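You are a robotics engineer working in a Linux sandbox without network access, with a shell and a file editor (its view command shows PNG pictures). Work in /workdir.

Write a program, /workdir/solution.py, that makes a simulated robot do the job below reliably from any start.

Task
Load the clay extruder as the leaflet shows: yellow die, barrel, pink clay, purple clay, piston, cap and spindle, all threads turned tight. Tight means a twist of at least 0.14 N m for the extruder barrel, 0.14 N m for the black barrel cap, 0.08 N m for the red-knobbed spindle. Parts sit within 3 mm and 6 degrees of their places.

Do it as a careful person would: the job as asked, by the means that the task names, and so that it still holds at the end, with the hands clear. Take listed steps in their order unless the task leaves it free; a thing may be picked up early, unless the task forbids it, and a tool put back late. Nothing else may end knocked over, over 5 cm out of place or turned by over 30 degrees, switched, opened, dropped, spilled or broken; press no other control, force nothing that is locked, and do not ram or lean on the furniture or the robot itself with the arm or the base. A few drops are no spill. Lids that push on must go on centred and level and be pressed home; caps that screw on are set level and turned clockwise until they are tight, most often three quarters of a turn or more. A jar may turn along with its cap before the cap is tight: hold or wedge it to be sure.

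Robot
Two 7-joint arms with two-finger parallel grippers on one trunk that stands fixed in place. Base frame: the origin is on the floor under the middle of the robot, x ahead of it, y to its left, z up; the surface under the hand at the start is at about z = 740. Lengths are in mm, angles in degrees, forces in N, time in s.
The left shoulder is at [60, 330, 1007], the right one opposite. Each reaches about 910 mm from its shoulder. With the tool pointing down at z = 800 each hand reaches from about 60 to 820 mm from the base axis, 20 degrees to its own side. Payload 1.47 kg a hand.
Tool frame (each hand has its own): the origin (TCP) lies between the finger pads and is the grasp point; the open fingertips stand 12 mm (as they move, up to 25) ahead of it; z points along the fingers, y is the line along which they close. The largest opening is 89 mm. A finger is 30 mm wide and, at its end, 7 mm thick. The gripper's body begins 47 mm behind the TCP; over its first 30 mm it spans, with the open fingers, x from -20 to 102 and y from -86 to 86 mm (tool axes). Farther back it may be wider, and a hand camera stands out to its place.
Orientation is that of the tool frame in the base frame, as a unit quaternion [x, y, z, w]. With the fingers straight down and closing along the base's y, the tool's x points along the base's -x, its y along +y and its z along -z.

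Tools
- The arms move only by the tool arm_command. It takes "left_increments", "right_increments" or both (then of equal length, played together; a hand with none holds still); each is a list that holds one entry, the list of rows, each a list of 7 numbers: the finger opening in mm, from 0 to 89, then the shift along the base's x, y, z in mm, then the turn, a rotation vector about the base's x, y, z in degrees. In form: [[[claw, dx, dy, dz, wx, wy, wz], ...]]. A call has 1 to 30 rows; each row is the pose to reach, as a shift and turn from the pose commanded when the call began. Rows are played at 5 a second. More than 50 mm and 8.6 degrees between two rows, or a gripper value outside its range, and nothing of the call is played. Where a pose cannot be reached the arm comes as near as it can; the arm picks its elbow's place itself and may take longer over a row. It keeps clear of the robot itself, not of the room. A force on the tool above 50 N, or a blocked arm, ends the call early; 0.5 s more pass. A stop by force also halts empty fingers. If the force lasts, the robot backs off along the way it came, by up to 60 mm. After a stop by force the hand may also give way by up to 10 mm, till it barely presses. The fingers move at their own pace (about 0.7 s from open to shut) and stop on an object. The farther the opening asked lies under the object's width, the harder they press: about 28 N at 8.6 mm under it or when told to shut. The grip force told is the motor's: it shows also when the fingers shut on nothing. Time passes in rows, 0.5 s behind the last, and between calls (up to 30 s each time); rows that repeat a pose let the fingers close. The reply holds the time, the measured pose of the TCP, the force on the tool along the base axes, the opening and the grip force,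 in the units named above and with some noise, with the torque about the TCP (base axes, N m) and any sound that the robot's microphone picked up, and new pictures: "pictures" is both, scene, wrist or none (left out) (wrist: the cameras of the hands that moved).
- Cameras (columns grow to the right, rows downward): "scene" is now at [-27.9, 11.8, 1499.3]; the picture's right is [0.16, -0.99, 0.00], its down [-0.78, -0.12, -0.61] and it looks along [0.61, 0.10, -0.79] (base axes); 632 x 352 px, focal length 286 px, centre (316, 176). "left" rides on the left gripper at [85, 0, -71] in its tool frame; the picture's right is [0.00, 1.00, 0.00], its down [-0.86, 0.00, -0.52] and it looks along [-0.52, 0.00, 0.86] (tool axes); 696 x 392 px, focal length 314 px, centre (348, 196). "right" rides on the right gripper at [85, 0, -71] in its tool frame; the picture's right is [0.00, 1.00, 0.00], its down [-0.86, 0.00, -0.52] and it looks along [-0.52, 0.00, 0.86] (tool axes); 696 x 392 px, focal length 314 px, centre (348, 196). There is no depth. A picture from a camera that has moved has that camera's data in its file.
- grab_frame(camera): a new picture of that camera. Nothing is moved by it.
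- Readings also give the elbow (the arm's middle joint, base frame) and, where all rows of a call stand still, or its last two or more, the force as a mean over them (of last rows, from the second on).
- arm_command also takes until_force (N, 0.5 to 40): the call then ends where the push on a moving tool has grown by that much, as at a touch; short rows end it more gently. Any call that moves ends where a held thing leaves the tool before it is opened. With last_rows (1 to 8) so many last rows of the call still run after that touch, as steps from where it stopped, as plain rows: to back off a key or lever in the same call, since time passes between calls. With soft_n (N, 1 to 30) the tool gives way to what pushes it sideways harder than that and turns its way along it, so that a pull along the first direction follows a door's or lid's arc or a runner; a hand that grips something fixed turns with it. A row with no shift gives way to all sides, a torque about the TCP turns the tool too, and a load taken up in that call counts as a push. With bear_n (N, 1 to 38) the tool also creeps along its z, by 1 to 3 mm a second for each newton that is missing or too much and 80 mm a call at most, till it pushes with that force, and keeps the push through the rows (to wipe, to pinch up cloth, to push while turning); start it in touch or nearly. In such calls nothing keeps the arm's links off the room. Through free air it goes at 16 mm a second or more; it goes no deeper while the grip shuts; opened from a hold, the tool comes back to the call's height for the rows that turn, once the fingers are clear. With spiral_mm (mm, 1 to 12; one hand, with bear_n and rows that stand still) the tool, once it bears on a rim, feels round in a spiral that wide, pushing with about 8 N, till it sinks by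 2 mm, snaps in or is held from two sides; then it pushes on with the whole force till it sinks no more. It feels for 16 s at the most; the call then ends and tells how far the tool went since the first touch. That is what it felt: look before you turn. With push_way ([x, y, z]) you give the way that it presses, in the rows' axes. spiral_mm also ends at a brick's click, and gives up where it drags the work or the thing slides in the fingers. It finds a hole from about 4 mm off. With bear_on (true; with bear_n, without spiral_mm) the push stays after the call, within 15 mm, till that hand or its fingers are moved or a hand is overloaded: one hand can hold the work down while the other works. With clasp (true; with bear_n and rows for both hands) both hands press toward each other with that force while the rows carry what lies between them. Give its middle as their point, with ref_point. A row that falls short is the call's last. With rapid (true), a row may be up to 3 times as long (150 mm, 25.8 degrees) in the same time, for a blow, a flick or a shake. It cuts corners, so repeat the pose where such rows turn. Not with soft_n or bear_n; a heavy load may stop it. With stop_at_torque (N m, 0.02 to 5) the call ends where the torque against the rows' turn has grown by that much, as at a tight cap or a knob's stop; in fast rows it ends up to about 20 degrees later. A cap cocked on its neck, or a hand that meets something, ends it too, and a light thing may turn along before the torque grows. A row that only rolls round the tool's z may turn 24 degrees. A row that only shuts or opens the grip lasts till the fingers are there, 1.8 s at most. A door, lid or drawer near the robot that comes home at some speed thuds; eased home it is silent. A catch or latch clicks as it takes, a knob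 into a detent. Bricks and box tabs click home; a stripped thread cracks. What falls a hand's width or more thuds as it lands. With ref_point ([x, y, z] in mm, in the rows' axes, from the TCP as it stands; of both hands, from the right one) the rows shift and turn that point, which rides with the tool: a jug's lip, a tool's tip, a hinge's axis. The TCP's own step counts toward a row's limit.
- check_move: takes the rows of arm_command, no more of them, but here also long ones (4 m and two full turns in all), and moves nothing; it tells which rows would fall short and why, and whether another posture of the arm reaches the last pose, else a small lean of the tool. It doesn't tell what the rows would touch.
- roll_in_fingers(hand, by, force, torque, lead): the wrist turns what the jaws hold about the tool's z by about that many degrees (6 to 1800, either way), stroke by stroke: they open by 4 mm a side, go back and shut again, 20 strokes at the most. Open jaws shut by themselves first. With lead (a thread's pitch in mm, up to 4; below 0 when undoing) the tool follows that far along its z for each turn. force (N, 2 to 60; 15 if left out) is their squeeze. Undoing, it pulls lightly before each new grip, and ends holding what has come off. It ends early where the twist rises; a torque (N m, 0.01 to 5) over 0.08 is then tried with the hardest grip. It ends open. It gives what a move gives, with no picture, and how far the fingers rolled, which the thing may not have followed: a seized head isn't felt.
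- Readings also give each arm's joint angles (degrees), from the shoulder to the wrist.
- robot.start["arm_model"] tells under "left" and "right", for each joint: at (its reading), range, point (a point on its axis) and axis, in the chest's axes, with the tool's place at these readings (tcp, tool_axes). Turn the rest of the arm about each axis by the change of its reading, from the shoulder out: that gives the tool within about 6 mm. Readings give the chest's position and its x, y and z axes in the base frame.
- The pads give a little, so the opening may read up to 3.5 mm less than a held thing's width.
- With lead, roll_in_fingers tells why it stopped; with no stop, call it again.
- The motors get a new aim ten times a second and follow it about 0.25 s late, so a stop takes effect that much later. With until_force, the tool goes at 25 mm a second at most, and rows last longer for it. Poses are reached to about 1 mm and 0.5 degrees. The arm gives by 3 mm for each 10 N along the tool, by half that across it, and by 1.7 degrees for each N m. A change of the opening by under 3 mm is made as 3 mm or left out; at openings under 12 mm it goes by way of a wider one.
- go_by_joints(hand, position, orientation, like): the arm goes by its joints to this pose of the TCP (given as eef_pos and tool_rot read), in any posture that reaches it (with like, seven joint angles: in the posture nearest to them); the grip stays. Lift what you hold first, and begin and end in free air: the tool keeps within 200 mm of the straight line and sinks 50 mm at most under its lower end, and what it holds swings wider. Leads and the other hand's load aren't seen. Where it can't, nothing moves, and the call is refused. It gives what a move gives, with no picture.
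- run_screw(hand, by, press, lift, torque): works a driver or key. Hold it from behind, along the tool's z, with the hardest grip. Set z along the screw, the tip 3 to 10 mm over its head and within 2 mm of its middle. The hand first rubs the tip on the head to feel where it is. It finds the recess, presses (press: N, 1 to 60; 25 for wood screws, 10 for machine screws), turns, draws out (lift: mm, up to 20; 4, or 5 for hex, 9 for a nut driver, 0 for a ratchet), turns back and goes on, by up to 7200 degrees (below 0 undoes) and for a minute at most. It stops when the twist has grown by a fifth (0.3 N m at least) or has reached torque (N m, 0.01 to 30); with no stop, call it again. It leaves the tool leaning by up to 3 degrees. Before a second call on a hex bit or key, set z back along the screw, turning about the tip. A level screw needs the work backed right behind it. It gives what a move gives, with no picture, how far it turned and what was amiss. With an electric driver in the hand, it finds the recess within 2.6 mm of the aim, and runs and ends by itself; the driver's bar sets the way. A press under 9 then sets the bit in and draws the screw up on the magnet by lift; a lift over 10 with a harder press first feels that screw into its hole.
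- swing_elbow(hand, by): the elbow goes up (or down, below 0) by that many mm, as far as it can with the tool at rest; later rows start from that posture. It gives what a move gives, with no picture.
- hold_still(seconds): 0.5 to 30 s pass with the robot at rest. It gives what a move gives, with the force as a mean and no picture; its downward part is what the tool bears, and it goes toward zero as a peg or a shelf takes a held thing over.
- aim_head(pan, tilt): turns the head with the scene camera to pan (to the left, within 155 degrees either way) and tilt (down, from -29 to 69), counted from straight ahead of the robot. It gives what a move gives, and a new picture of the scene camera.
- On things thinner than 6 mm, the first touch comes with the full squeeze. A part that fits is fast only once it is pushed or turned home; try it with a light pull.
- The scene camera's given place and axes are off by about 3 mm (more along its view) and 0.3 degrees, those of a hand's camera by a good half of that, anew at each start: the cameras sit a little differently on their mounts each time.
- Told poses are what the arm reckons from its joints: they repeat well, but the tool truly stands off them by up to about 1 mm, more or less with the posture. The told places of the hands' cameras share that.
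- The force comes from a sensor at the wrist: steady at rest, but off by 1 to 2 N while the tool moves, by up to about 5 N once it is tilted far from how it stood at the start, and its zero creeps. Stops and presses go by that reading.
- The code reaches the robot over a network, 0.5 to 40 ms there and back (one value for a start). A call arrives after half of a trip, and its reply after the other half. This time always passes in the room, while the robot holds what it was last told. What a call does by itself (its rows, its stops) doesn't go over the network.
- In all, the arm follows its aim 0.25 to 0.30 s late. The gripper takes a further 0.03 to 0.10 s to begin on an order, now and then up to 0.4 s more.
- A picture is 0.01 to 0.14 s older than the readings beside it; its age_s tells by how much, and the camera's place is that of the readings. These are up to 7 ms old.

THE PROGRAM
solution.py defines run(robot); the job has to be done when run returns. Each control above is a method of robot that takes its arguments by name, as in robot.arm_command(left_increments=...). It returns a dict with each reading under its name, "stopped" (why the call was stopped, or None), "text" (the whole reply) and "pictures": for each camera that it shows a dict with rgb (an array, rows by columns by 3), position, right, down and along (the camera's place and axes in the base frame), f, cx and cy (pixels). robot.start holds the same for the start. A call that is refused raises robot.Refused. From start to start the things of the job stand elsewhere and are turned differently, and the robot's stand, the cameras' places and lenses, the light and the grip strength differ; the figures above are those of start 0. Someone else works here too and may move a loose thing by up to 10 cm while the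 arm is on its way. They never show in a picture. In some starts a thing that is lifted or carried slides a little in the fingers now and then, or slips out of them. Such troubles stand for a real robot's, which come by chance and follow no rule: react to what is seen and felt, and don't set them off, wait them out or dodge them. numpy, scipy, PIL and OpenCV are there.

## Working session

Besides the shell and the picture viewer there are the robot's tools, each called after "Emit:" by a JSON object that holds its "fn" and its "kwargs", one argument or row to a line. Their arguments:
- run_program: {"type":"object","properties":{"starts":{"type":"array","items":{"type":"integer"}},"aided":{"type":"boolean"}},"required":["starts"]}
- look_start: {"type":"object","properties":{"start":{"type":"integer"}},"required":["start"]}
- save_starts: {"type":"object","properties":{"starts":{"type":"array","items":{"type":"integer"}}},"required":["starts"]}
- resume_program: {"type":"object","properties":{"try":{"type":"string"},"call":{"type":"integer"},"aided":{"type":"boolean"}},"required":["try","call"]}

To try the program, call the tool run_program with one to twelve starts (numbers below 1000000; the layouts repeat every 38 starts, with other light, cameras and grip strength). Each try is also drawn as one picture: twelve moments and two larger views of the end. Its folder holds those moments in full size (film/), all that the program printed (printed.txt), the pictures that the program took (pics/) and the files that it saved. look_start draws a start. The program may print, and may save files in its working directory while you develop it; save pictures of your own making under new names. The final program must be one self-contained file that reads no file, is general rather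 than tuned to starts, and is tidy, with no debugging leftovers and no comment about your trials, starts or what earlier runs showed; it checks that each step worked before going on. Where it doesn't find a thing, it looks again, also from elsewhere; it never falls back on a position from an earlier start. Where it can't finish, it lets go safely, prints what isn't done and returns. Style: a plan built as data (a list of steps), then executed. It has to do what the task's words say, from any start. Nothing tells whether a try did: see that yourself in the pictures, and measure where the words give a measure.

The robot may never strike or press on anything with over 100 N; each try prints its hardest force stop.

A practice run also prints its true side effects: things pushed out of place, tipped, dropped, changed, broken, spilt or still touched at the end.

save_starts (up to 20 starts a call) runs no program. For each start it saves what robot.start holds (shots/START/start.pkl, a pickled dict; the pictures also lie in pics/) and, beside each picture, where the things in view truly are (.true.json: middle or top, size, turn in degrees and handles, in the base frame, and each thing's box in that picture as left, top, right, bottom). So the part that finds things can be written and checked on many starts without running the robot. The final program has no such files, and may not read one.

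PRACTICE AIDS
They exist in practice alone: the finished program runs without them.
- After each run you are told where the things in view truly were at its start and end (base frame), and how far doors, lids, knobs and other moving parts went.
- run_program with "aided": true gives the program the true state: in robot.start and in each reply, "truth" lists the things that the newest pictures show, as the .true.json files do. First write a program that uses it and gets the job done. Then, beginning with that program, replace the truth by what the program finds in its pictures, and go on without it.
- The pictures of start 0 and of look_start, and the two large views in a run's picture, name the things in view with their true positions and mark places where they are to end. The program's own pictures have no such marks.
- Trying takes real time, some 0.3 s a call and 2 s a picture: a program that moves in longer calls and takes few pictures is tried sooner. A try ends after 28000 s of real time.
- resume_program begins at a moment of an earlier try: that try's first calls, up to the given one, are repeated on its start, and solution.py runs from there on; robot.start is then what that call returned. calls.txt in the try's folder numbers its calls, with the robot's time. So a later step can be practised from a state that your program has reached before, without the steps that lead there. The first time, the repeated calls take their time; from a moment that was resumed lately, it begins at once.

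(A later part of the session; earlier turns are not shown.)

```bash
cd /workdir && cat src/e_job.py; cat dev/dbg.py; cat mk mkd
```

```text
# ------------------------------------------------------------------- the plan

class Step(NamedTuple):
    """One part to load. Heights are those of its middle over the stand's boss."""
    part: str
    entry: float            # where it is let go
    seat: float             # where it ends
    finish: str = ""        # the method of Cell that takes it from the one to the other
    squeeze: float = OPEN   # how far under the part's width the fingers are told to close
    push: float = 0.0       # the most force to enter it with, if it is a push fit
    swing: float = 0.0      # the turn that starts its thread before it is let go
    lead: float = 0.0       # the pitch of its thread
    twist: float = 0.0      # what counts as tight
    either_way: bool = False


PLAN = [
    Step("yellow die", entry=3.2, seat=2, either_way=True),
    Step("barrel", entry=36, seat=30, finish="screw", lead=2, twist=0.14),
    Step("pink clay", entry=77, seat=19, squeeze=5, either_way=True),
    Step("purple clay", entry=77, seat=41, squeeze=5, either_way=True),
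    Step("piston", entry=74, seat=60, finish="press", push=34, either_way=True),
    Step("cap", entry=77, seat=71, finish="screw", lead=2, twist=0.14),
    Step("spindle", entry=113, seat=103, finish="screw", swing=40, lead=3, twist=0.08),
]

# The rounds of a survey: how far round the board it searches, the poorest fit that is worth a closer look,
# and where each hand looks, as x and y to its own side.
SURVEYS = [(150, FOUND, [(660, 150), (500, 210)]),
           (250, FOUND, [(690, 330), (640, 20), (450, 30), (470, 360)]),
           (400, 0.75 * FOUND, [(560, 420), (720, 200), (560, 100), (420, 220)])]
ATTEMPTS = 12
TWIST_MARGIN = 1.4


# ------------------------------------------------------------------- the work

class Cell:
    """The robot at its work place."""

    def __init__(self, robot):
        self.robot, self.reading = robot, robot.start
        self.scene = Scene()
        self.arms = [Arm(self, "left"), Arm(self, "right")]
        self.random = np.random.default_rng(0)
        self.setbacks = 0

    def call(self, control, **arguments):
        try:
            self.reading = getattr(self.robot, control)(**arguments)
        except self.robot.Refused as refusal:
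            raise Refusal(f"{control} was refused: {refusal}") from None
        return self.reading

    def whim(self):
        """A random cost that grows with each setback, so that a retry goes about it differently."""
        return self.random.uniform(0, 15 * self.setbacks)

    def nearest_arm(self, point):
        return min(self.arms, key=lambda arm: np.linalg.norm(point - arm.shoulder))

    # Looking

    def survey(self, part):
        """Look over the work top, from more and more places, until the part is found."""
        scene = self.scene
        for margin, least, places in SURVEYS:
            views = []
            for arm in self.arms:
                arm.grip(OPEN)
                for x, y in places:
                    arm.travel(arm.viewpoint(np.array([x, y * arm.side, TABLE_HEIGHT]), 400, 0, 31))
                    views.append(arm.look())
            if scene.find_fixtures(views):
                scene.update(views, part, margin, least)
                if part.pose:
                    return
        raise Failed(f"the {part.name} is nowhere to be seen")

    def locate(self, part):
        """Measure a loose part from close by."""
        for _ in range(3):
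            if not part.pose:
                self.survey(part)
            expected, points = part.pose.p, part.pose @ part.corners[::11]
            views = self.nearest_arm(expected).view_pair(points, (24, 12, 42), self.scene.things(part))
            self.scene.update(views, part)
            if part.pose and np.linalg.norm(part.pose.p - expected) < 40:
                return
        raise Failed(f"the {part.name} does not show from close by")

    def watch(self, arm):
        """The other hand measures a held part, and the extruder under it, from the side."""
        scene, part, hand = self.scene, arm.part, arm.hand()
        part.pose = arm.pose @ arm.hold
        skin = part.pose @ part.skin
        points = np.r_[skin[np.linspace(0, len(skin) - 1, 24, dtype=int)], scene.rim(20)]
        views = arm.other.view_pair(points, (85, 70, 55), [hand])
        scene.find_extruder(views, [hand, part])
        for view in views:
            view.screens = [hand, scene.stand]
        fits = []
        for sag, tip in ((0, 0), (6, 0), (12, 0), (0, -7), (0, 7), (4, -18), (4, 18)):
            guess = part.pose.turned(turn(arm.pose.y, tip), arm.pose @ (18 * Z)).shifted(-sag * Z)
            pose, quality = fit(part.pieces, guess, views, [3, 1, 3, 0.3, 0.5 + abs(tip) / 3, 0.3], axes=arm.pose.R)
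            fits.append((pose, quality - 0.04 * bool(sag or tip)))
        pose, quality = best_fit(fits)
        if quality < 0.3:
            raise Failed(f"the {part.name} does not show in the fingers")
        arm.hold = arm.pose.inv() @ pose

    def inspect(self, step):
        """Look at the extruder. Returns how high the part is over its seat, or None if it is not in."""
        scene, part = self.scene, self.scene.parts[step.part]
        part.pose = scene.on_axis(step.entry)
        arm = self.nearest_arm(part.pose.p)
        views = arm.view_pair(part.pose @ part.corners[::11], (66, 54, 78), [])
        scene.find_extruder(views, [part])
        sinks = step.seat < scene.top
        for view in views:
            view.screens = [scene.stand]
            view.hand |= view.cover(scene.rim(11)) & sinks
        guesses = [scene.on_axis(height) for height in {step.entry, step.seat}]
        guesses += [scene.on_axis(step.entry + 4).turned(turn(heading(way), 20)) for way in range(0, 360, 90)]
        fits = [rated_fit(part.pieces, guess, views, [4, 4, 4, 5, 5, 20]) for guess in guesses]
        pose, quality = best_fit((pose, quality - 0.005 * angle(pose.z, Z)) for pose, quality in fits)
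        local = scene.stand.pose.inv() @ pose
        seated = (np.hypot(*local.p[:2]) < 2.5 and angle(local.z, Z) < 7
                  and step.seat - 2.5 < local.p[2] < step.entry + 2.8)
        if quality + 0.12 * seated > FOUND and (local @ part.corners)[:, 2].max() > scene.top + 3:
            part.pose = pose
            return local.p[2] - step.seat if seated else None
        part.pose = scene.on_axis(step.seat) if sinks and scene.bore_shows(part, views) else None
        return 0.0 if part.pose else None

    # Fetching

    def goals(self, step):
        upright = self.scene.on_axis(step.entry)
        poses = [upright, upright.flipped()][:1 + step.either_way]
        return [Goal(pose, swing=step.swing) for pose in poses]

    def fetch(self, step, just_seen):
        """Get the part into a hand in such a way that it can be put in, if need be by laying it anew."""
        part = self.scene.parts[step.part]
        for again in range(4):
            if again or not just_seen:
                self.locate(part)
            grasp = choose_grasp(self, part, self.goals(step), True, AWKWARD)
            if not grasp:
                grasp = choose_grasp(self, part, resting_goals(self.scene, part), False)
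                bound = grasp.cost + AWKWARD / 2 if grasp else np.inf
                grasp = choose_grasp(self, part, self.goals(step), True, bound) or grasp
            if not grasp:
                raise Failed(f"there is no way to grasp the {part.name}")
            self.pick(part, grasp, step.squeeze)
            if grasp.direct:
                return grasp.arm
            self.lay_down(grasp.arm)
        raise Failed(f"the {part.name} does not come to lie handily")

    def pick(self, part, grasp, squeeze):
        arm, tool = grasp.arm, grasp.tool
        arm.grip(grasp.opening)
        arm.travel(tool.shifted(-STAND_OFF * tool.z))
        quality = rated_fit(part.pieces, part.pose, [arm.look()], [0.5, 0.5, 0, 0, 0, 0], reaches=(4, 3, 2))[1]
        if quality < 0.2 and self.setbacks % 3 < 2:
            raise Failed(f"the {part.name} is no longer where it was")
        if arm.approach(tool) > 3:
            raise Failed(f"the fingers met something on the way to the {part.name}")
        arm.grip(grasp.width - squeeze)
        if not arm.gripping() or not -3.5 < arm.width - grasp.width < 2.2:
            raise Failed(f"the fingers did not close on the {part.name}")
        arm.part, arm.hold = part, arm.pose.inv() @ tool @ grasp.hold
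        arm.lift(35)

    def placement(self, arm, goals):
        """The tool's pose that puts what the hand holds at one of the goals."""
        tool = placing(arm, arm.hold, arm.width, attitudes(arm, arm.hold, goals), self.scene.things(arm.part))[1]
        if not tool:
            raise Failed(f"the {arm.part.name} cannot be put there as it is held")
        return tool

    def lay_down(self, arm):
        """Put what the hand holds on a clear spot of the board."""
        tool = self.placement(arm, resting_goals(self.scene, arm.part))
        arm.travel(tool.shifted(25 * Z))
        arm.approach(tool.shifted(-Z))
        arm.release()

    # Putting in

    def insert(self, arm, step):
        """Bring the held part over the extruder, measure how it stands to it, and enter it."""
        scene, part = self.scene, arm.part
        rise = scene.top + 7 - part.corners[:, 2].min() - step.entry
        over = False
        for tries in range(8):
            if not over:
                arm.travel(self.placement(arm, self.goals(step)).shifted((rise + 3) * Z))
            self.watch(arm)
            held = arm.pose @ arm.hold
            upright = swing(held.z * np.sign(held.z[2]), Z)
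            target = scene.on_axis(step.entry).p + 0.45 * np.sqrt(tries) * heading(137 * tries)
            tool = arm.pose.turned(upright, held.p).shifted(target - held.p)
            way = arm.pose.way_to(tool.shifted(rise * Z))
            over = np.linalg.norm(way[:3]) < 20 and np.linalg.norm(way[3:]) < 15
            if not over:
                continue
            arm.move(tool.shifted(rise * Z), rest=1)
            if np.linalg.norm(way[:2]) < 6 and np.linalg.norm(way[3:]) < 5 and self.enter(arm, tool, step):
                arm.other.park()
                return arm.release()
            arm.lift(tool.p[2] + rise - arm.pose.p[2])
        self.lay_down(arm)
        if part.ends_alike:
            part.pose = part.pose.flipped()
        raise Failed(f"the {part.name} does not go in this way round")

    def enter(self, arm, tool, step):
        """Lower the part until the tool is at that pose. Tells whether it went in."""
        arm.tare()
        short = arm.push(tool, FORCES[0], soft_n=1)
        if 1 < short < 7 and step.push:
            short = arm.push(tool, step.push, soft_n=1)
        if short > 2.5:
            return False
        if not step.swing:
            return True
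        arm.other.park()
        rows = np.outer(np.linspace(0.1, 1, 10), [0, 0, 0, 0, 0, -step.swing])
        arm.bear(3, rows, ref_point=(arm.pose.R @ arm.hold.p).tolist())
        if arm.held_fast():
            return True
        arm.lift(10)
        arm.move(tool.shifted(10 * Z))
        return False

    # Finishing

    def screw(self, step):
        """Turn the entered part from above until it is tight."""
        scene, part = self.scene, self.scene.parts[step.part]
        piece = part.pieces[0]
        width = 2 * piece.radius
        tips = part.pose.p[2] + max(piece.low + 2.5, piece.high - 24)
        place = np.r_[part.pose.p[:2], tips + fingertip(width)]
        arm = self.nearest_arm(place)
        tool = Pose(place, tool_axes(arm.outward(place) + 90))
        arm.grip(width + 16)
        arm.travel(tool.shifted(STAND_OFF * Z))
        arm.tare()
        if arm.approach(tool) > 3:
            raise Failed(f"the fingers met something on the way to the {part.name}")
        arm.grip(0)
        if abs(arm.width - width + 2) > 4:
            raise Failed(f"the fingers did not close on the {part.name}")
        tight = arm.tighten(TWIST_MARGIN * step.twist, step.lead)
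        arm.release()
        above_seat = self.inspect(step)
        if not tight or above_seat is None or above_seat > 3:
            raise Failed(f"the {part.name} is not screwed home")

    def press(self, step):
        """Push the entered part flush with the tips of the shut fingers, then home with their corner."""
        scene, part = self.scene, self.scene.parts[step.part]
        mouth, home = scene.on_axis(scene.top).p, scene.on_axis(step.seat + part.pieces[0].high).p
        arm = self.nearest_arm(mouth)
        arm.grip(0)
        for goal, pitch, edge in ((mouth, 0, 0), (home, 42, -15)):
            axes = tool_axes(arm.outward(mouth), pitch)
            tool = Pose(goal - axes @ [edge, 0, fingertip(0)], axes)
            arm.travel(tool.shifted(25 * Z))
            arm.tare()
            short = arm.push(tool, step.push)
            arm.glide(30 * Z, stride=10)
            if short > 2:
                raise Failed(f"the {part.name} does not go home")
        if self.inspect(step) != 0 and part.pose:
            raise Failed(f"the {part.name} still sticks out")

    # Running the plan

    def recover(self):
        """Leave both hands empty and clear of everything."""
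        for arm in sorted(self.arms, key=lambda arm: bool(arm.part)):
            if arm.part:
                try:
                    arm.lift(20)
                    self.lay_down(arm)
                except Failed:
                    arm.set_down()
            elif arm.room(arm.pose, arm.surroundings()) < 12:
                arm.release()

    def load(self, step):
        """Carry out one step; after a setback, look how things stand and go on from there."""
        part, brought = self.scene.parts[step.part], False
        for self.setbacks in range(ATTEMPTS):
            try:
                self.recover()
                brought = brought and (not part.pose or part.pose.p[2] > BOSS_HEIGHT - 10)
                if not brought or self.inspect(step) is None:
                    arm = self.fetch(step, just_seen=brought and part.pose)
                    brought = True
                    self.insert(arm, step)
                    if self.inspect(step) is None:
                        raise Failed(f"the {part.name} does not sit right")
                if step.finish:
                    getattr(self, step.finish)(step)
                return self.scene.mount(part, step.seat)
            except Failed as trouble:
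                print(f"Setback: {trouble}.")
        raise Failed(f"the {part.name} could not be loaded")

    def withdraw(self):
        self.recover()
        for arm in self.arms:
            arm.park()


def run(robot):
    cell, left = Cell(robot), list(PLAN)
    try:
        while left:
            cell.load(left[0])
            print(f"Loaded: {left.pop(0).part}.")
    except Failed as trouble:
        print(f"Giving up: {trouble}. Not done: {', '.join(step.part for step in left)}.")
    try:
        cell.withdraw()
    except Failed as trouble:
        print(f"The arms are not parked: {trouble}.")

# ---- development wrapper
import pickle, time, os, sys
np.set_printoptions(precision=1, suppress=True, linewidth=200)
NAME={'yellow die':'yellow hair die','barrel':'extruder barrel','pink clay':'pink clay slug','purple clay':'purple clay slug','piston':'brass piston','cap':'black barrel cap','spindle':'red-knobbed spindle','green die':'green rope die','red die':'red ribbon die'}
G=dict(n=0,calls=0,T={},tag='survey',cell=None)
def log(*a):
    with open('log.txt','a') as f: print('[%d %.0fs cpu%.0f]'%(G['calls'],G['cell'].reading['time'],time.process_time()),*a,file=f)
def tr(name):
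    t=G['T'].get(NAME.get(name,name)); return t and (t['centre'],t['tilt'])
def ps(p): return None if p is None else '%s t%.1f'%(p.p,angle(p.z,Z))
def wrap(cls,name,after=None,tag=False):
    f=getattr(cls,name) if cls else globals()[name]
    def g(*a,**k):
        old=G['tag']
        if tag: G['tag']=name
        try: r=f(*a,**k)
        except Failed as e:
            if tag: log('FAILED in',name,e)
            raise
        finally: G['tag']=old
        if after: after(r,*a,**k)
        return r
    if cls: setattr(cls,name,g)
    else: globals()[name]=g
def on_call(r,c,control,**k):
    G['calls']+=1
    for t in r.get('truth') or []: G['T'][t['name']]=t
    if r.get('pictures'):
        h=next(iter(r['pictures'])); a=[a for a in c.arms if a.name==h][0]; G['pic']=r['pictures'][h]
    if control=='roll_in_fingers': log('   roll',[l for l in r['text'].split('\n') if l.startswith(('fingers','stopped','strokes'))])
    if 'bear_n' in k or G['tag'] in('held_fast','enter','press','push') or G['tag']=='tighten' and r[('left' if 'left_increments' in k else 'right')+'_grip_force']>5:
        h=k.get('hand') or ('left' if 'left_increments' in k else 'right')
        log('     ',G['tag'],k.get('bear_n',''),np.array(r[h+'_eef_pos']),'F',np.array(r[h+'_wrist_force']),'M',r[h+'_torque'],'w',r[h+'_gripper_width'],(r['stopped'] or '')[:25])
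    elif r['stopped']: log('      stop',G['tag'],control,r['stopped'][:90])
    if 'other arm' in r['text'] or 'arm on' in r['text']: log('      CONTACT',r['stopped'])
    for l in r['text'].split('\n'):
        if any(w in l for w in('sound','thud','click','crack','short')): log('      TEXT',l[:200])
def on_look(v,a):
    S=a.cell.scene
    pickle.dump(dict(pic=G['pic'],truth=list(G['T'].values()),pose=(a.pose.p,a.pose.R),width=a.width,hand=a.name,mount=(a.mount.p,a.mount.R),cast=a.cast,
        stand=S.stand.pose and (S.stand.pose.p,S.stand.pose.R),parts={n:p.pose and (p.pose.p,p.pose.R) for n,p in S.parts.items()},
        fixtures=[t.pose and (t.pose.p,t.pose.R) for t in (S.board,S.leaflet)],
        other=(a.other.pose.p,a.other.pose.R,a.other.width,a.other.part and (a.other.hold.p,a.other.hold.R)),call=G['calls']),open('snap_%03d_%s.pkl'%(G['n'],G['tag']),'wb')); G['n']+=1
_call=Cell.call
def _c(c,control,**k):
    try: return _call(c,control,**k)
    except Refusal as e:
        log('REFUSED',e,k,c.reading[k.get('hand','left')+'_joint angles'],c.reading[k.get('hand','left')+'_eef_pos']); raise
Cell.call=_c
wrap(Cell,'call',on_call); wrap(Arm,'look',on_look)
wrap(Cell,'survey',lambda r,c,p: log('survey',{n:(p.pose and '%.2f'%p.quality) for n,p in c.scene.parts.items()},'stand',ps(c.scene.stand.pose),'leaf',ps(c.scene.leaflet.pose)),True)
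wrap(Cell,'locate',lambda r,c,p: log('locate',p.name,ps(p.pose),'q%.2f'%p.quality,'true',tr(p.name),'lost',[n for n,p in c.scene.parts.items() if not p.pose]),True)
def on_grasp(g,c,part,goals,direct,bound=0):
    if not g: return log('grasp NONE',direct)
    h=g.tool.inv()@part.pose; log('grasp',direct,'%s c%.0f lean%.0f pit%.0f w%.0f o%.0f h%s'%(g.arm.name,g.cost,angle(g.tool.z,-Z),angle(h.z,-Z),g.width,g.opening-g.width,h.p))
wrap(None,'choose_grasp',on_grasp)
wrap(Cell,'pick',lambda r,c,p,g,s: log('picked',p.name,'w',g.arm.width,g.arm.read('grip_force'),'hold',g.arm.hold.p,g.arm.hold.z*57.3),True)
wrap(Cell,'watch',lambda r,c,a: log('watch',ps(a.pose@a.hold),'true',tr(a.part.name),'hold',a.hold.p,a.hold.z*57.3,'stand',c.scene.stand.pose.p,tr('extruder stand')),True)
wrap(Cell,'inspect',lambda r,c,s: log('inspect',r,ps(c.scene.parts[s.part].pose),'true',tr(s.part),'stand',c.scene.stand.pose.p),True)
wrap(Cell,'enter',lambda r,c,a,t,s: log('enter',r,a.pose.p-t.p),True)
for n in('lay_down','screw','press','recover','insert'): wrap(Cell,n,None,True)
wrap(Arm,'tighten',lambda r,*a: log('tighten',r),True); wrap(Arm,'held_fast',lambda r,*a: log('held_fast',r),True)
wrap(Arm,'travel',None); _tr=Arm.travel
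def _travel(a,*g):
    old=G['tag']; G['tag']='travel'
    try: return _tr(a,*g)
    finally: G['tag']=old
Arm.travel=_travel
_bf=best_fit
def best_fit(fits):
    fits=list(fits); r=_bf(fits)
    if sys._getframe(1).f_code.co_name in('watch','inspect'): log('   fits',' '.join('%.2f'%q for _,q in fits))
    return r
_rf=rated_fit
def rated_fit(pieces,pose,*a,**k):
    r=_rf(pieces,pose,*a,**k)
    if sys._getframe(1).f_code.co_name=='pick': log('   stand-off q%.2f'%r[1],r[0].p-pose.p)
    return r
def P(p): return p and (p.p,p.R)
_load=Cell.load
def _l(c,step):
    G['cell']=c; S=c.scene; k=[s.part for s in PLAN0].index(step.part)
    pickle.dump(dict(k=k,G={x:G[x] for x in('n','calls','T')},arms=[(P(a.mount),a.cast,a.opening) for a in c.arms],
        poses={t.name:P(t.pose) for t in (S.board,S.leaflet,S.stand,*S.parts.values())}),open('state_%d.pkl'%k,'wb'))
    log('==== STEP',k,step.part); _load(c,step)
    if step.part==globals().get('LAST'): raise Failed('dev stop')
Cell.load=_l; PLAN0=list(PLAN)
_init=Cell.__init__
def _i(c,robot):
    _init(c,robot); G['cell']=c
    if robot.start['time']>1:
        d=pickle.load(open(RESUME,'rb')); G.update(d['G']); S=c.scene
        for a,(m,cast,o) in zip(c.arms,d['arms']): a.mount=Pose(*m); a.cast=cast; a.opening=o; a.backdrops=[0]*3
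        for t in (S.board,S.leaflet,S.stand,*S.parts.values()): t.pose=d['poses'].get(t.name) and Pose(*d['poses'][t.name])
        for s in PLAN0[:d['k']]: S.mount(S.parts[s.part],s.seat)
        PLAN[:]=PLAN0[d['k']:]
Cell.__init__=_i
#!/bin/bash
# ./mk [dev files...] : solution.py = src/*.py (or $SRC) + the given files
cd /workdir; cat ${SRC:-src/*.py} "$@" > solution.py; python -m py_compile solution.py && wc -l solution.py
#!/bin/bash
cd /workdir; ./mk dev/qual.py dev/dbg.py "$@"
```

Emit:
{"fn": "run_program", "kwargs": {
  "starts": [180,181,182,183,184,186,187,188,206,198],
  "aided": true
}}

```text
start 180: the program ran to its end; ended at 1573 s after 665 calls; force stops 1, the hardest at 50 N; side effects: none; picture: runs/035_start180/film.png
truly, at the start (base frame, mm): yellow hair die middle [734.0, 237.0, 754.0], turned 0.0 degrees; pink clay slug middle [461.0, 147.0, 749.0], turned -87.0 degrees; purple clay slug middle [468.0, -66.0, 751.0], turned -39.0 degrees; brass piston middle [532.0, 98.0, 757.0], turned 167.0 degrees; extruder barrel middle [777.0, 61.0, 768.0], turned -19.0 degrees; black barrel cap middle [522.0, 313.0, 758.0], turned 130.0 degrees; red-knobbed spindle middle [627.0, -265.0, 751.0], turned 59.0 degrees; extruder stand middle [631.0, 100.0, 783.0], turned -90.0 degrees; brown work board middle [645.0, 100.0, 759.0], turned -90.0 degrees; green rope die middle [690.0, 255.0, 754.0], turned -90.0 degrees; red ribbon die middle [745.0, 285.0, 754.0], turned -90.0 degrees
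truly, at the end (base frame, mm): extruder barrel middle [598.0, 93.0, 847.0], turned -133.0 degrees; black barrel cap middle [598.0, 93.0, 888.0], turned -3.0 degrees; red-knobbed spindle middle [598.0, 93.0, 920.0], turned 13.0 degrees; clay doughnut middle [590.0, 680.0, 749.0], turned 90.0 degrees; green rope die middle [690.0, 255.0, 754.0], turned -90.0 degrees
Loaded: yellow die.
Setback: the barrel does not go in this way round.
Loaded: barrel.
Loaded: pink clay.
Loaded: purple clay.
Loaded: piston.
Loaded: cap.
Loaded: spindle.

start 181: the program ran to its end; ended at 1246 s after 483 calls; force stops 0; side effects: none; picture: runs/035_start181/film.png
truly, at the start (base frame, mm): yellow hair die middle [741.0, 176.0, 754.0], turned -179.0 degrees; pink clay slug middle [470.0, 158.0, 760.0], turned 51.0 degrees; purple clay slug middle [449.0, -98.0, 760.0], turned 28.0 degrees; brass piston middle [453.0, -145.0, 757.0], turned -2.0 degrees; extruder barrel middle [648.0, -69.0, 768.0], turned -99.0 degrees; black barrel cap middle [541.0, 263.0, 758.0], turned -141.0 degrees; red-knobbed spindle middle [683.0, -237.0, 751.0], turned -60.0 degrees; extruder stand middle [581.0, 100.0, 783.0], turned -90.0 degrees; brown work board middle [595.0, 100.0, 759.0], turned -90.0 degrees; green rope die middle [640.0, 255.0, 754.0], turned -90.0 degrees; red ribbon die middle [695.0, 285.0, 754.0], turned -90.0 degrees
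truly, at the end (base frame, mm): extruder barrel middle [575.0, 100.0, 847.0], turned -148.0 degrees; black barrel cap middle [575.0, 100.0, 888.0], turned 171.0 degrees; red-knobbed spindle middle [575.0, 100.0, 920.0], turned 4.0 degrees; green rope die middle [640.0, 255.0, 754.0], turned -90.0 degrees; clay doughnut middle [540.0, 680.0, 749.0], turned 90.0 degrees; red ribbon die middle [695.0, 285.0, 754.0], turned -90.0 degrees
Loaded: yellow die.
Loaded: barrel.
Loaded: pink clay.
Loaded: purple clay.
Loaded: piston.
Loaded: cap.
Loaded: spindle.

start 182: the program ran to its end; ended at 1176 s after 490 calls; force stops 0; side effects: none; picture: runs/035_start182/film.png
truly, at the start (base frame, mm): yellow hair die middle [595.0, 258.0, 754.0], turned 149.0 degrees; pink clay slug middle [419.0, 170.0, 749.0], turned 81.0 degrees; purple clay slug middle [497.0, 70.0, 760.0], turned 110.0 degrees; brass piston middle [419.0, 25.0, 748.0], turned -79.0 degrees; extruder barrel middle [687.0, 80.0, 768.0], turned 118.0 degrees; black barrel cap middle [552.0, 376.0, 758.0], turned -56.0 degrees; red-knobbed spindle middle [672.0, -237.0, 751.0], turned -40.0 degrees; extruder stand middle [581.0, 100.0, 783.0], turned -90.0 degrees; green rope die middle [640.0, 255.0, 754.0], turned -90.0 degrees; brown work board middle [595.0, 100.0, 759.0], turned -90.0 degrees; red ribbon die middle [695.0, 285.0, 754.0], turned -90.0 degrees
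truly, at the end (base frame, mm): extruder barrel middle [575.0, 100.0, 847.0], turned 167.0 degrees; black barrel cap middle [575.0, 100.0, 888.0], turned 171.0 degrees; red-knobbed spindle middle [575.0, 100.0, 920.0], turned 4.0 degrees; clay doughnut middle [540.0, 680.0, 749.0], turned 90.0 degrees; red ribbon die middle [695.0, 285.0, 754.0], turned -90.0 degrees
Loaded: yellow die.
Loaded: barrel.
Loaded: pink clay.
Loaded: purple clay.
Setback: the piston is no longer where it was.
Loaded: piston.
Loaded: cap.
Loaded: spindle.

start 183: the program ran to its end; ended at 1327 s after 541 calls; force stops 0; side effects: none; picture: runs/035_start183/film.png
truly, at the start (base frame, mm): yellow hair die middle [715.0, 34.0, 754.0], turned -93.0 degrees; pink clay slug middle [530.0, -139.0, 760.0], turned 142.0 degrees; purple clay slug middle [575.0, -208.0, 760.0], turned -74.0 degrees; brass piston middle [524.0, -288.0, 757.0], turned -116.0 degrees; extruder barrel middle [728.0, -222.0, 768.0], turned -20.0 degrees; black barrel cap middle [521.0, 195.0, 758.0], turned -157.0 degrees; red-knobbed spindle middle [699.0, -322.0, 760.0], turned 166.0 degrees; extruder stand middle [631.0, -50.0, 783.0], turned -90.0 degrees
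truly, at the end (base frame, mm): extruder barrel middle [626.0, -50.0, 847.0], turned 157.0 degrees; black barrel cap middle [626.0, -50.0, 888.0], turned -136.0 degrees; red-knobbed spindle middle [626.0, -50.0, 920.0], turned 12.0 degrees; clay doughnut middle [590.0, 530.0, 749.0], turned 90.0 degrees; charm tin middle [600.0, 620.0, 750.0], turned -100.0 degrees
Setback: the yellow die slipped out of the fingers.
Loaded: yellow die.
Loaded: barrel.
Loaded: pink clay.
Loaded: purple clay.
Loaded: piston.
Loaded: cap.
Loaded: spindle.

start 184: the program ran to its end; ended at 1200 s after 488 calls; force stops 0; side effects: none; picture: runs/035_start184/film.png
truly, at the start (base frame, mm): yellow hair die middle [734.0, 195.0, 754.0], turned -9.0 degrees; pink clay slug middle [475.0, 216.0, 751.0], turned -42.0 degrees; purple clay slug middle [473.0, 32.0, 751.0], turned 10.0 degrees; brass piston middle [575.0, -205.0, 757.0], turned -83.0 degrees; extruder barrel middle [772.0, -5.0, 768.0], turned -148.0 degrees; black barrel cap middle [552.0, -78.0, 758.0], turned -163.0 degrees; red-knobbed spindle middle [628.0, -178.0, 760.0], turned 175.0 degrees; extruder stand middle [631.0, 50.0, 783.0], turned -90.0 degrees
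truly, at the end (base frame, mm): extruder barrel middle [625.0, 50.0, 847.0], turned 171.0 degrees; black barrel cap middle [625.0, 50.0, 888.0], turned 162.0 degrees; red-knobbed spindle middle [625.0, 50.0, 920.0], turned 17.0 degrees; clay doughnut middle [590.0, 630.0, 749.0], turned 90.0 degrees
Loaded: yellow die.
Loaded: barrel.
Loaded: pink clay.
Loaded: purple clay.
Loaded: piston.
Loaded: cap.
Loaded: spindle.

start 186: the program ran to its end; ended at 1331 s after 564 calls; force stops 0; side effects: none; picture: runs/035_start186/film.png
truly, at the start (base frame, mm): yellow hair die middle [585.0, 192.0, 754.0], turned 138.0 degrees; pink clay slug middle [454.0, -119.0, 760.0], turned 179.0 degrees; purple clay slug middle [416.0, -86.0, 749.0], turned 100.0 degrees; brass piston middle [553.0, -248.0, 757.0], turned -152.0 degrees; extruder barrel middle [682.0, 29.0, 768.0], turned 176.0 degrees; black barrel cap middle [458.0, 17.0, 758.0], turned -81.0 degrees; red-knobbed spindle middle [614.0, -264.0, 756.0], turned -66.0 degrees; extruder stand middle [581.0, 50.0, 783.0], turned -90.0 degrees; green rope die middle [640.0, 205.0, 754.0], turned -90.0 degrees; brown work board middle [595.0, 50.0, 759.0], turned -90.0 degrees; red ribbon die middle [695.0, 235.0, 754.0], turned -90.0 degrees; extruder leaflet middle [868.0, -7.0, 873.0], turned -88.0 degrees
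truly, at the end (base frame, mm): extruder barrel middle [575.0, 49.0, 847.0], turned 120.0 degrees; black barrel cap middle [575.0, 49.0, 888.0], turned 7.0 degrees; red-knobbed spindle middle [575.0, 49.0, 920.0], turned 71.0 degrees; clay doughnut middle [540.0, 630.0, 749.0], turned 90.0 degrees; green rope die middle [640.0, 205.0, 754.0], turned -90.0 degrees; charm tin middle [550.0, 720.0, 750.0], turned -100.0 degrees
Loaded: yellow die.
Loaded: barrel.
Loaded: pink clay.
Loaded: purple clay.
Loaded: piston.
Loaded: cap.
Loaded: spindle.

start 187: the program ran to its end; ended at 1281 s after 515 calls; force stops 0; side effects: none; picture: runs/035_start187/film.png
truly, at the start (base frame, mm): yellow hair die middle [584.0, 117.0, 754.0], turned 112.0 degrees; pink clay slug middle [447.0, 69.0, 760.0], turned -2.0 degrees; purple clay slug middle [455.0, -222.0, 760.0], turned -76.0 degrees; brass piston middle [510.0, -104.0, 757.0], turned 83.0 degrees; extruder barrel middle [609.0, -116.0, 768.0], turned 147.0 degrees; black barrel cap middle [432.0, 156.0, 755.0], turned 38.0 degrees; red-knobbed spindle middle [614.0, -265.0, 760.0], turned -166.0 degrees; extruder stand middle [581.0, 0.0, 783.0], turned -90.0 degrees; brown work board middle [595.0, 0.0, 759.0], turned -90.0 degrees; green rope die middle [640.0, 155.0, 754.0], turned -90.0 degrees
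truly, at the end (base frame, mm): extruder barrel middle [574.0, 0.0, 847.0], turned 178.0 degrees; black barrel cap middle [574.0, 0.0, 888.0], turned -143.0 degrees; red-knobbed spindle middle [574.0, 0.0, 920.0], turned 120.0 degrees; clay doughnut middle [540.0, 580.0, 749.0], turned 90.0 degrees; charm tin middle [550.0, 670.0, 750.0], turned -100.0 degrees
Loaded: yellow die.
Loaded: barrel.
Loaded: pink clay.
Setback: the purple clay is no longer where it was.
Loaded: purple clay.
Loaded: piston.
Loaded: cap.
Loaded: spindle.

start 188: the program ran to its end; ended at 1346 s after 562 calls; force stops 0; side effects: none; picture: runs/035_start188/film.png
truly, at the start (base frame, mm): yellow hair die middle [726.0, 119.0, 754.0], turned 160.0 degrees; pink clay slug middle [472.0, 337.0, 751.0], turned 164.0 degrees; purple clay slug middle [509.0, -122.0, 760.0], turned -114.0 degrees; brass piston middle [475.0, -76.0, 750.0], turned 88.0 degrees; extruder barrel middle [624.0, -74.0, 768.0], turned -130.0 degrees; black barrel cap middle [559.0, 388.0, 758.0], turned -15.0 degrees; red-knobbed spindle middle [746.0, -136.0, 760.0], turned -48.0 degrees; extruder stand middle [631.0, 150.0, 783.0], turned -90.0 degrees; brown work board middle [645.0, 150.0, 759.0], turned -90.0 degrees; green rope die middle [690.0, 305.0, 754.0], turned -90.0 degrees; red ribbon die middle [745.0, 335.0, 754.0], turned -90.0 degrees
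truly, at the end (base frame, mm): extruder barrel middle [625.0, 150.0, 847.0], turned 130.0 degrees; black barrel cap middle [625.0, 150.0, 888.0], turned -143.0 degrees; red-knobbed spindle middle [625.0, 150.0, 920.0], turned 94.0 degrees; green rope die middle [690.0, 305.0, 754.0], turned -90.0 degrees
Setback: the fingers did not close on the yellow die.
Loaded: yellow die.
Loaded: barrel.
Loaded: pink clay.
Loaded: purple clay.
Loaded: piston.
Loaded: cap.
Loaded: spindle.

start 206: the program ran to its end; ended at 1298 s after 519 calls; force stops 0; side effects: none; picture: runs/035_start206/film.png
truly, at the start (base frame, mm): yellow hair die middle [632.0, 142.0, 754.0], turned -29.0 degrees; pink clay slug middle [513.0, -174.0, 760.0], turned 8.0 degrees; purple clay slug middle [571.0, -289.0, 760.0], turned 179.0 degrees; brass piston middle [541.0, 78.0, 757.0], turned -13.0 degrees; extruder barrel middle [741.0, -84.0, 768.0], turned -12.0 degrees; black barrel cap middle [565.0, 291.0, 758.0], turned -134.0 degrees; red-knobbed spindle middle [666.0, -285.0, 760.0], turned 161.0 degrees; extruder stand middle [631.0, 0.0, 783.0], turned -90.0 degrees; green rope die middle [690.0, 155.0, 754.0], turned -90.0 degrees; brown work board middle [645.0, 0.0, 759.0], turned -90.0 degrees; red ribbon die middle [745.0, 185.0, 754.0], turned -90.0 degrees
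truly, at the end (base frame, mm): extruder barrel middle [625.0, 1.0, 847.0], turned 163.0 degrees; black barrel cap middle [625.0, 1.0, 888.0], turned 2.0 degrees; red-knobbed spindle middle [625.0, 1.0, 920.0], turned -11.0 degrees; clay doughnut middle [590.0, 580.0, 749.0], turned 90.0 degrees; charm tin middle [600.0, 670.0, 750.0], turned -100.0 degrees
Loaded: yellow die.
Loaded: barrel.
Setback: the fingers did not close on the pink clay.
Loaded: pink clay.
Loaded: purple clay.
Loaded: piston.
Loaded: cap.
Loaded: spindle.

start 198: the program ran to its end; ended at 1250 s after 490 calls; force stops 0; side effects: none; picture: runs/035_start198/film.png
truly, at the start (base frame, mm): yellow hair die middle [734.0, 175.0, 754.0], turned -18.0 degrees; pink clay slug middle [471.0, 18.0, 760.0], turned 150.0 degrees; purple clay slug middle [480.0, -107.0, 760.0], turned 88.0 degrees; brass piston middle [494.0, -191.0, 757.0], turned -38.0 degrees; extruder barrel middle [686.0, -92.0, 768.0], turned 60.0 degrees; black barrel cap middle [466.0, 140.0, 758.0], turned 154.0 degrees; red-knobbed spindle middle [577.0, -244.0, 757.0], turned -67.0 degrees; extruder stand middle [581.0, 50.0, 783.0], turned -90.0 degrees; brown work board middle [595.0, 50.0, 759.0], turned -90.0 degrees
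truly, at the end (base frame, mm): extruder barrel middle [575.0, 49.0, 847.0], turned -173.0 degrees; black barrel cap middle [575.0, 49.0, 888.0], turned 141.0 degrees; red-knobbed spindle middle [575.0, 49.0, 920.0], turned 51.0 degrees; clay doughnut middle [540.0, 630.0, 749.0], turned 90.0 degrees; green rope die middle [640.0, 205.0, 754.0], turned -90.0 degrees; charm tin middle [550.0, 720.0, 750.0], turned -100.0 degrees
Loaded: yellow die.
Loaded: barrel.
Loaded: pink clay.
Loaded: purple clay.
Loaded: piston.
Loaded: cap.
Loaded: spindle.
```

```bash
cd /workdir && grep -v "tighten\|^\[.*\]       " runs/035_start180/log.txt | sed -n 1,110p | cut -c1-260
```

```text
[0 0s cpu1] ==== STEP 0 yellow die
[24 40s cpu10] survey {'yellow die': '0.72', 'barrel': '0.77', 'pink clay': '0.83', 'purple clay': '0.92', 'piston': '0.84', 'cap': '1.01', 'spindle': '0.69', 'green die': '0.77', 'red die': '0.89'} stand [625.4 100.5 817. ] t0.0 leaf [835.8 142.5 740. ] t22.0
[34 71s cpu12] locate yellow die [733.9 237.3 755.1] t0.0 q0.87 true ([734.0, 237.0, 754.0], 0) lost []
[34 71s cpu27] grasp True left c165 lean0 pit0 w24 o16 h[ 0.   0.  24.2]
[39 93s cpu27]    stand-off q0.95 [ 0.  -0.2 -0. ]
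[42 101s cpu27] picked yellow die w 22.9 27.6 hold [-0.2  0.2 24.2] [ -0.1   0.  -57.3]
[56 130s cpu30]    fits 0.97 0.93 0.40 0.90 0.91 0.92 0.92
[56 130s cpu30] watch [624.9 101.3 832.2] t0.3 true ([625.0, 101.0, 832.0], 0) hold [ 0.8 -0.3 24.6] [ -0.3   0.  -57.3] stand [624.6 100.3 816.9] ([631.0, 100.0, 783.0], 0)
[59 135s cpu30] enter True [ 0.  -0.3 -0.5]
[75 162s cpu32]    fits 0.96 0.96 0.90 0.85 0.88 0.87
[75 162s cpu32] inspect 0.9587183297591082 [624.2  99.9 819.9] t1.1 true ([624.0, 100.0, 819.0], 0) stand [624.8 100.  817. ]
[75 162s cpu32] ==== STEP 1 barrel
[81 170s cpu36] locate barrel [776.8  60.8 768.5] t96.8 q0.83 true ([777.0, 61.0, 768.0], 96) lost []
[81 170s cpu40] grasp True left c255 lean31 pit90 w43 o7 h[27.9  0.  18.6]
[85 184s cpu41]    stand-off q0.73 [-0.3 -0.2 -0. ]
[88 192s cpu41] picked barrel w 41.4 27.7 hold [28.3  0.  18.5] [57.3  0.1  0.1]
[102 218s cpu43]    fits 0.78 0.53 0.45 0.48 0.74 0.27 0.27
[102 218s cpu43] watch [624.7 100.3 877.1] t0.5 true ([625.0, 100.0, 876.0], 1) hold [29.1  0.1 18.3] [57.3  0.  -0.5] stand [598.3  93.2 817. ] ([604.0, 93.0, 783.0], 0)
[119 249s cpu45]    fits 0.72 0.69 0.47 0.57 0.67 0.24 0.25
[119 249s cpu45] watch [598.1  93.3 875.9] t0.4 true ([598.0, 93.0, 875.0], 0) hold [29.2  0.  18. ] [57.3 -0.  -0.3] stand [598.8  96.8 817.1] ([604.0, 93.0, 783.0], 0)
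[123 256s cpu45] enter False [ 0.3 -0.3  6.7]
[138 284s cpu47]    fits 0.76 0.59 0.51 0.72 0.36 0.26 0.26
[138 284s cpu47] watch [598.2  96.7 872.3] t0.2 true ([598.0, 97.0, 872.0], 0) hold [28.9 -0.  18.5] [57.3  0.  -0.3] stand [599.4  96.2 817. ] ([604.0, 93.0, 783.0], 0)
[142 290s cpu47] enter False [ 0.1 -0.2  6.5]
[157 319s cpu49]    fits 0.52 0.70 0.48 0.54 0.56 0.25 0.23
[157 319s cpu49] watch [599.   96.1 872.7] t0.2 true ([599.0, 96.0, 872.0], 0) hold [28.7  0.1 17.9] [57.3  0.  -0.3] stand [599.5  96.6 817.1] ([604.0, 93.0, 783.0], 0)
[161 326s cpu49] enter False [-0.5 -0.   6.3]
[176 353s cpu51]    fits 0.55 0.73 0.51 0.57 0.36 0.24 0.23
[176 353s cpu51] watch [599.2  96.9 873. ] t0.6 true ([599.0, 97.0, 872.0], 0) hold [28.9  0.2 18.4] [57.3 -0.  -0.2] stand [599.2  96.5 817. ] ([604.0, 93.0, 783.0], 0)
[180 361s cpu51] enter False [0.5 0.1 6.5]
[195 391s cpu53]    fits 0.75 0.51 0.50 0.54 0.58 0.26 0.29
[195 391s cpu53] watch [598.3  96.9 872.2] t0.0 true ([598.0, 97.0, 872.0], 0) hold [28.7  0.1 18.4] [57.3 -0.1 -0.3] stand [599.2  95.9 817.1] ([604.0, 93.0, 783.0], 0)
[199 398s cpu53] enter False [-0.4  0.1  6.2]
[214 426s cpu55]    fits 0.70 0.66 0.48 0.34 0.39 0.23 0.22
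[214 426s cpu55] watch [599.4  95.6 873.2] t0.6 true ([600.0, 96.0, 872.0], 1) hold [29.5  0.3 18.3] [57.3 -0.2 -0.1] stand [599.1  96.8 817.1] ([604.0, 93.0, 783.0], 0)
[218 433s cpu55] enter False [0.  0.6 7.2]
[233 461s cpu57]    fits 0.73 0.53 0.48 0.54 0.68 0.24 0.26
[233 461s cpu57] watch [599.   98.3 871.7] t0.2 true ([599.0, 98.0, 871.0], 0) hold [29.1 -0.1 18.4] [57.3 -0.2 -0.3] stand [598.9  96.5 817.1] ([604.0, 93.0, 783.0], 0)
[237 468s cpu57] enter False [-0.5 -0.4  7. ]
[251 496s cpu58] FAILED in insert the barrel does not go in this way round
[259 516s cpu61] locate barrel [ 575.4 -120.   768.2] t96.6 q0.69 true ([575.0, -120.0, 768.0], 96) lost []
[259 516s cpu62] grasp True right c98 lean7 pit90 w29 o16 h[-0.1  0.  17.2]
[263 526s cpu62]    stand-off q0.60 [-0.2  0.3  0. ]
[266 533s cpu62] picked barrel w 28.5 27.9 hold [ 0.1  0.1 17.4] [57.3  0.1 -0.1]
[280 562s cpu65]    fits 0.64 0.60 0.45 0.60 0.60 0.21 0.60
[280 562s cpu65] watch [598.7  97.5 876.5] t0.1 true ([599.0, 97.0, 876.0], 1) hold [-0.   0.2 18.1] [57.3  0.1 -0.1] stand [597.   90.9 817. ] ([604.0, 93.0, 783.0], 0)
[294 588s cpu67]    fits 0.70 0.67 0.46 0.66 0.67 0.27 0.27
[294 588s cpu67] watch [597.1  91.  873.1] t0.2 true ([597.0, 90.0, 873.0], 1) hold [-0.  -0.  18.1] [57.3 -0.  -0.1] stand [598.3  93.1 817. ] ([604.0, 93.0, 783.0], 0)
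[298 595s cpu67] enter True [ 0.4 -0.   1. ]
[315 627s cpu69]    fits 0.50 0.50 0.29 0.29 0.22 0.23
[315 627s cpu69] inspect 7.3004551470558 [597.7  93.2 854.3] t0.2 true ([598.0, 93.0, 853.0], 0) stand [598.5  92.9 817. ]
[327 710s cpu69]    roll ['fingers rolled: 900.0', 'strokes: 7']
[328 722s cpu69]    roll ['fingers rolled: 20.0', 'strokes: 2', 'stopped: the twist at the wrist rose to the torque asked for']
[341 744s cpu71]    fits 0.48 0.49 0.19 0.23 0.21 0.22
[341 744s cpu71] inspect 0.9207641176436709 [598.   93.  847.9] t0.1 true ([598.0, 93.0, 847.0], 0) stand [598.3  92.8 817. ]
[341 744s cpu71] ==== STEP 2 pink clay
[347 754s cpu72] locate pink clay [460.3 146.9 749.3] t91.4 q1.01 true ([461.0, 147.0, 749.0], 90) lost []
[347 754s cpu76] grasp True left c98 lean1 pit90 w19 o16 h[13.8 -0.  20. ]
[351 764s cpu76]    stand-off q0.98 [ 0.2 -0.2 -0. ]
[354 772s cpu76] picked pink clay w 18.5 16.9 hold [13.7 -0.5 20.4] [57.3 -0.   0.3]
[368 799s cpu78]    fits 0.85 0.81 0.51 0.79 0.81 0.81 0.70
[368 799s cpu78] watch [598.4  93.4 909.8] t179.8 true ([598.0, 93.0, 910.0], 2) hold [14.1  0.2 20. ] [57.3 -0.1  0.2] stand [597.9  93.  817.3] ([604.0, 93.0, 783.0], 0)
[371 803s cpu78] enter True [-0.2  0.1 -1.1]
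[383 824s cpu79]    fits -0.00 0.01 -0.10 -0.10 -0.09 -0.09
[383 824s cpu79] inspect 0.0 [598.2  93.1 836.1] t0.0 true ([599.0, 92.0, 836.0], 0) stand [598.2  93.1 817.1]
[383 824s cpu79] ==== STEP 3 purple clay
[392 843s cpu81] locate purple clay [468.2 -65.6 751.1] t0.0 q0.98 true ([468.0, -66.0, 751.0], 0) lost []
[392 843s cpu87] grasp True left c53 lean0 pit0 w19 o16 h[ 0.   0.  23.7]
[400 872s cpu87]    stand-off q0.98 [ 0.8 -0.3  0. ]
[403 879s cpu87] picked purple clay w 18.9 16.8 hold [ 0.2  0.5 23.8] [ -0.1  -0.  -57.3]
[416 911s cpu89]    fits 0.88 0.84 0.49 0.83 0.79 0.83 0.82
[416 911s cpu89] watch [597.6  92.5 910.9] t0.2 true ([598.0, 92.0, 910.0], 0) hold [ 0.  -0.4 23.2] [ -0.1  -0.  -57.3] stand [597.7  93.4 817.2] ([604.0, 93.0, 783.0], 0)
[419 916s cpu89] enter True [ 0.1 -0.1 -1.1]
[432 942s cpu90]    fits -0.00 -0.00 -0.10 -0.09 -0.09 -0.10
[432 942s cpu90] inspect 0.0 [598.1  92.7 858. ] t0.0 true ([598.0, 94.0, 858.0], 0) stand [598.1  92.7 817. ]
[432 942s cpu90] ==== STEP 4 piston
[439 956s cpu92] locate piston [531.5  97.6 757. ] t0.0 q0.86 true ([532.0, 98.0, 757.0], 0) lost []
[439 956s cpu115] grasp True left c171 lean15 pit15 w19 o16 h[ 2.1  0.  27.7]
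[445 991s cpu115]    stand-off q0.93 [0.6 0.1 0. ]
[448 998s cpu115] picked piston w 19.6 28.2 hold [ 1.7  0.2 27.4] [-14.8  -0.1 -55.4]
[460 1024s cpu117]    fits 0.85 0.82 0.32 0.82 0.74 0.82 0.79
[460 1024s cpu117] watch [597.8  92.1 907.6] t0.1 true ([598.0, 93.0, 907.0], 0) hold [ 1.  -0.6 26.5] [-14.7  -0.1 -55.4] stand [597.9  93.1 817.2] ([604.0, 93.0, 783.0], 0)
[470 1041s cpu117] enter True [-0.5 -0.8 -0.7]
[483 1067s cpu118]    fits 0.79 -0.00 0.52 0.51 0.63 0.65
[483 1067s cpu118] inspect 12.771202260802283 [597.5  94.1 889.8] t2.4 true ([598.0, 93.0, 889.0], 1) stand [598.   93.2 817.1]
[517 1126s cpu120]    fits -0.00 -0.00 -0.10 -0.07 -0.10 -0.10
[517 1126s cpu120] inspect 0.0 [598.6  92.8 877.1] t0.0 true ([599.0, 92.0, 877.0], 0) stand [598.6  92.8 817.1]
[517 1126s cpu120] ==== STEP 5 cap
[524 1139s cpu121] locate cap [521.9 312.5 758.9] t0.0 q0.94 true ([522.0, 313.0, 758.0], 0) lost []
[524 1139s cpu125] grasp True left c34 lean0 pit0 w38 o16 h[ 0.   0.  19.2]
[528 1149s cpu125]    stand-off q0.92 [-0.   0.3  0. ]
[531 1156s cpu125] picked cap w 37.7 27.8 hold [ 0.1 -0.5 19.5] [  0.1  -0.1 -57.3]
[544 1188s cpu128]    fits 0.85 0.81 0.41 0.81 0.80 0.47 0.80
[544 1188s cpu128] watch [598.   93.3 908.3] t0.1 true ([598.0, 93.0, 908.0], 0) hold [ 0.1  0.5 19.9] [ -0.1  -0.1 -57.3] stand [598.3  93.1 817.1] ([604.0, 93.0, 783.0], 0)
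[547 1193s cpu128] enter True [-0.3 -0.2 -0. ]
[561 1217s cpu130]    fits 0.96 0.96 0.95 0.95 0.95 0.95
[561 1217s cpu130] inspect 6.263740780684316 [598.2  92.9 894.3] t0.4 true ([598.0, 93.0, 894.0], 0) stand [598.5  92.5 817. ]
[571 1301s cpu130]    roll ['fingers rolled: 900.0', 'strokes: 7']
[572 1313s cpu130]    roll ['fingers rolled: 1.0', 'strokes: 2', 'stopped: the twist at the wrist rose to the torque asked for']
[585 1333s cpu131]    fits 0.95 0.95 0.93 0.94 0.94 0.94
[585 1333s cpu131] inspect 0.7419358523127357 [598.1  92.9 888.8] t0.7 true ([598.0, 93.0, 888.0], 0) stand [598.5  92.3 817. ]
[585 1333s cpu131] ==== STEP 6 spindle
[593 1355s cpu133] locate spindle [ 625.9 -264.9  752. ] t76.5 q0.68 true ([627.0, -265.0, 751.0], 76) lost []
[593 1355s cpu134] grasp True right c82 lean16 pit60 w34 o16 h[28.9  0.  33.6]
[598 1366s cpu134]    stand-off q0.55 [-0.1 -0.3 -0. ]
[601 1374s cpu134] picked spindle w 33.7 28.1 hold [29.   0.3 33.6] [-49.7  -0.1 -28.6]
[614 1397s cpu136]    fits 0.65 0.61 0.62 0.60 0.63 0.46 0.46
[614 1397s cpu136] watch [598.8  92.1 940.3] t0.8 true ([599.0, 92.0, 941.0], 1) hold [29.   0.2 34.4] [-50.   -0.4 -28. ] stand [598.3  93.  817.1] ([604.0, 93.0, 783.0], 0)
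[627 1416s cpu136] held_fast True
[627 1416s cpu136] enter True [-5.4  9.2  0.8]
```

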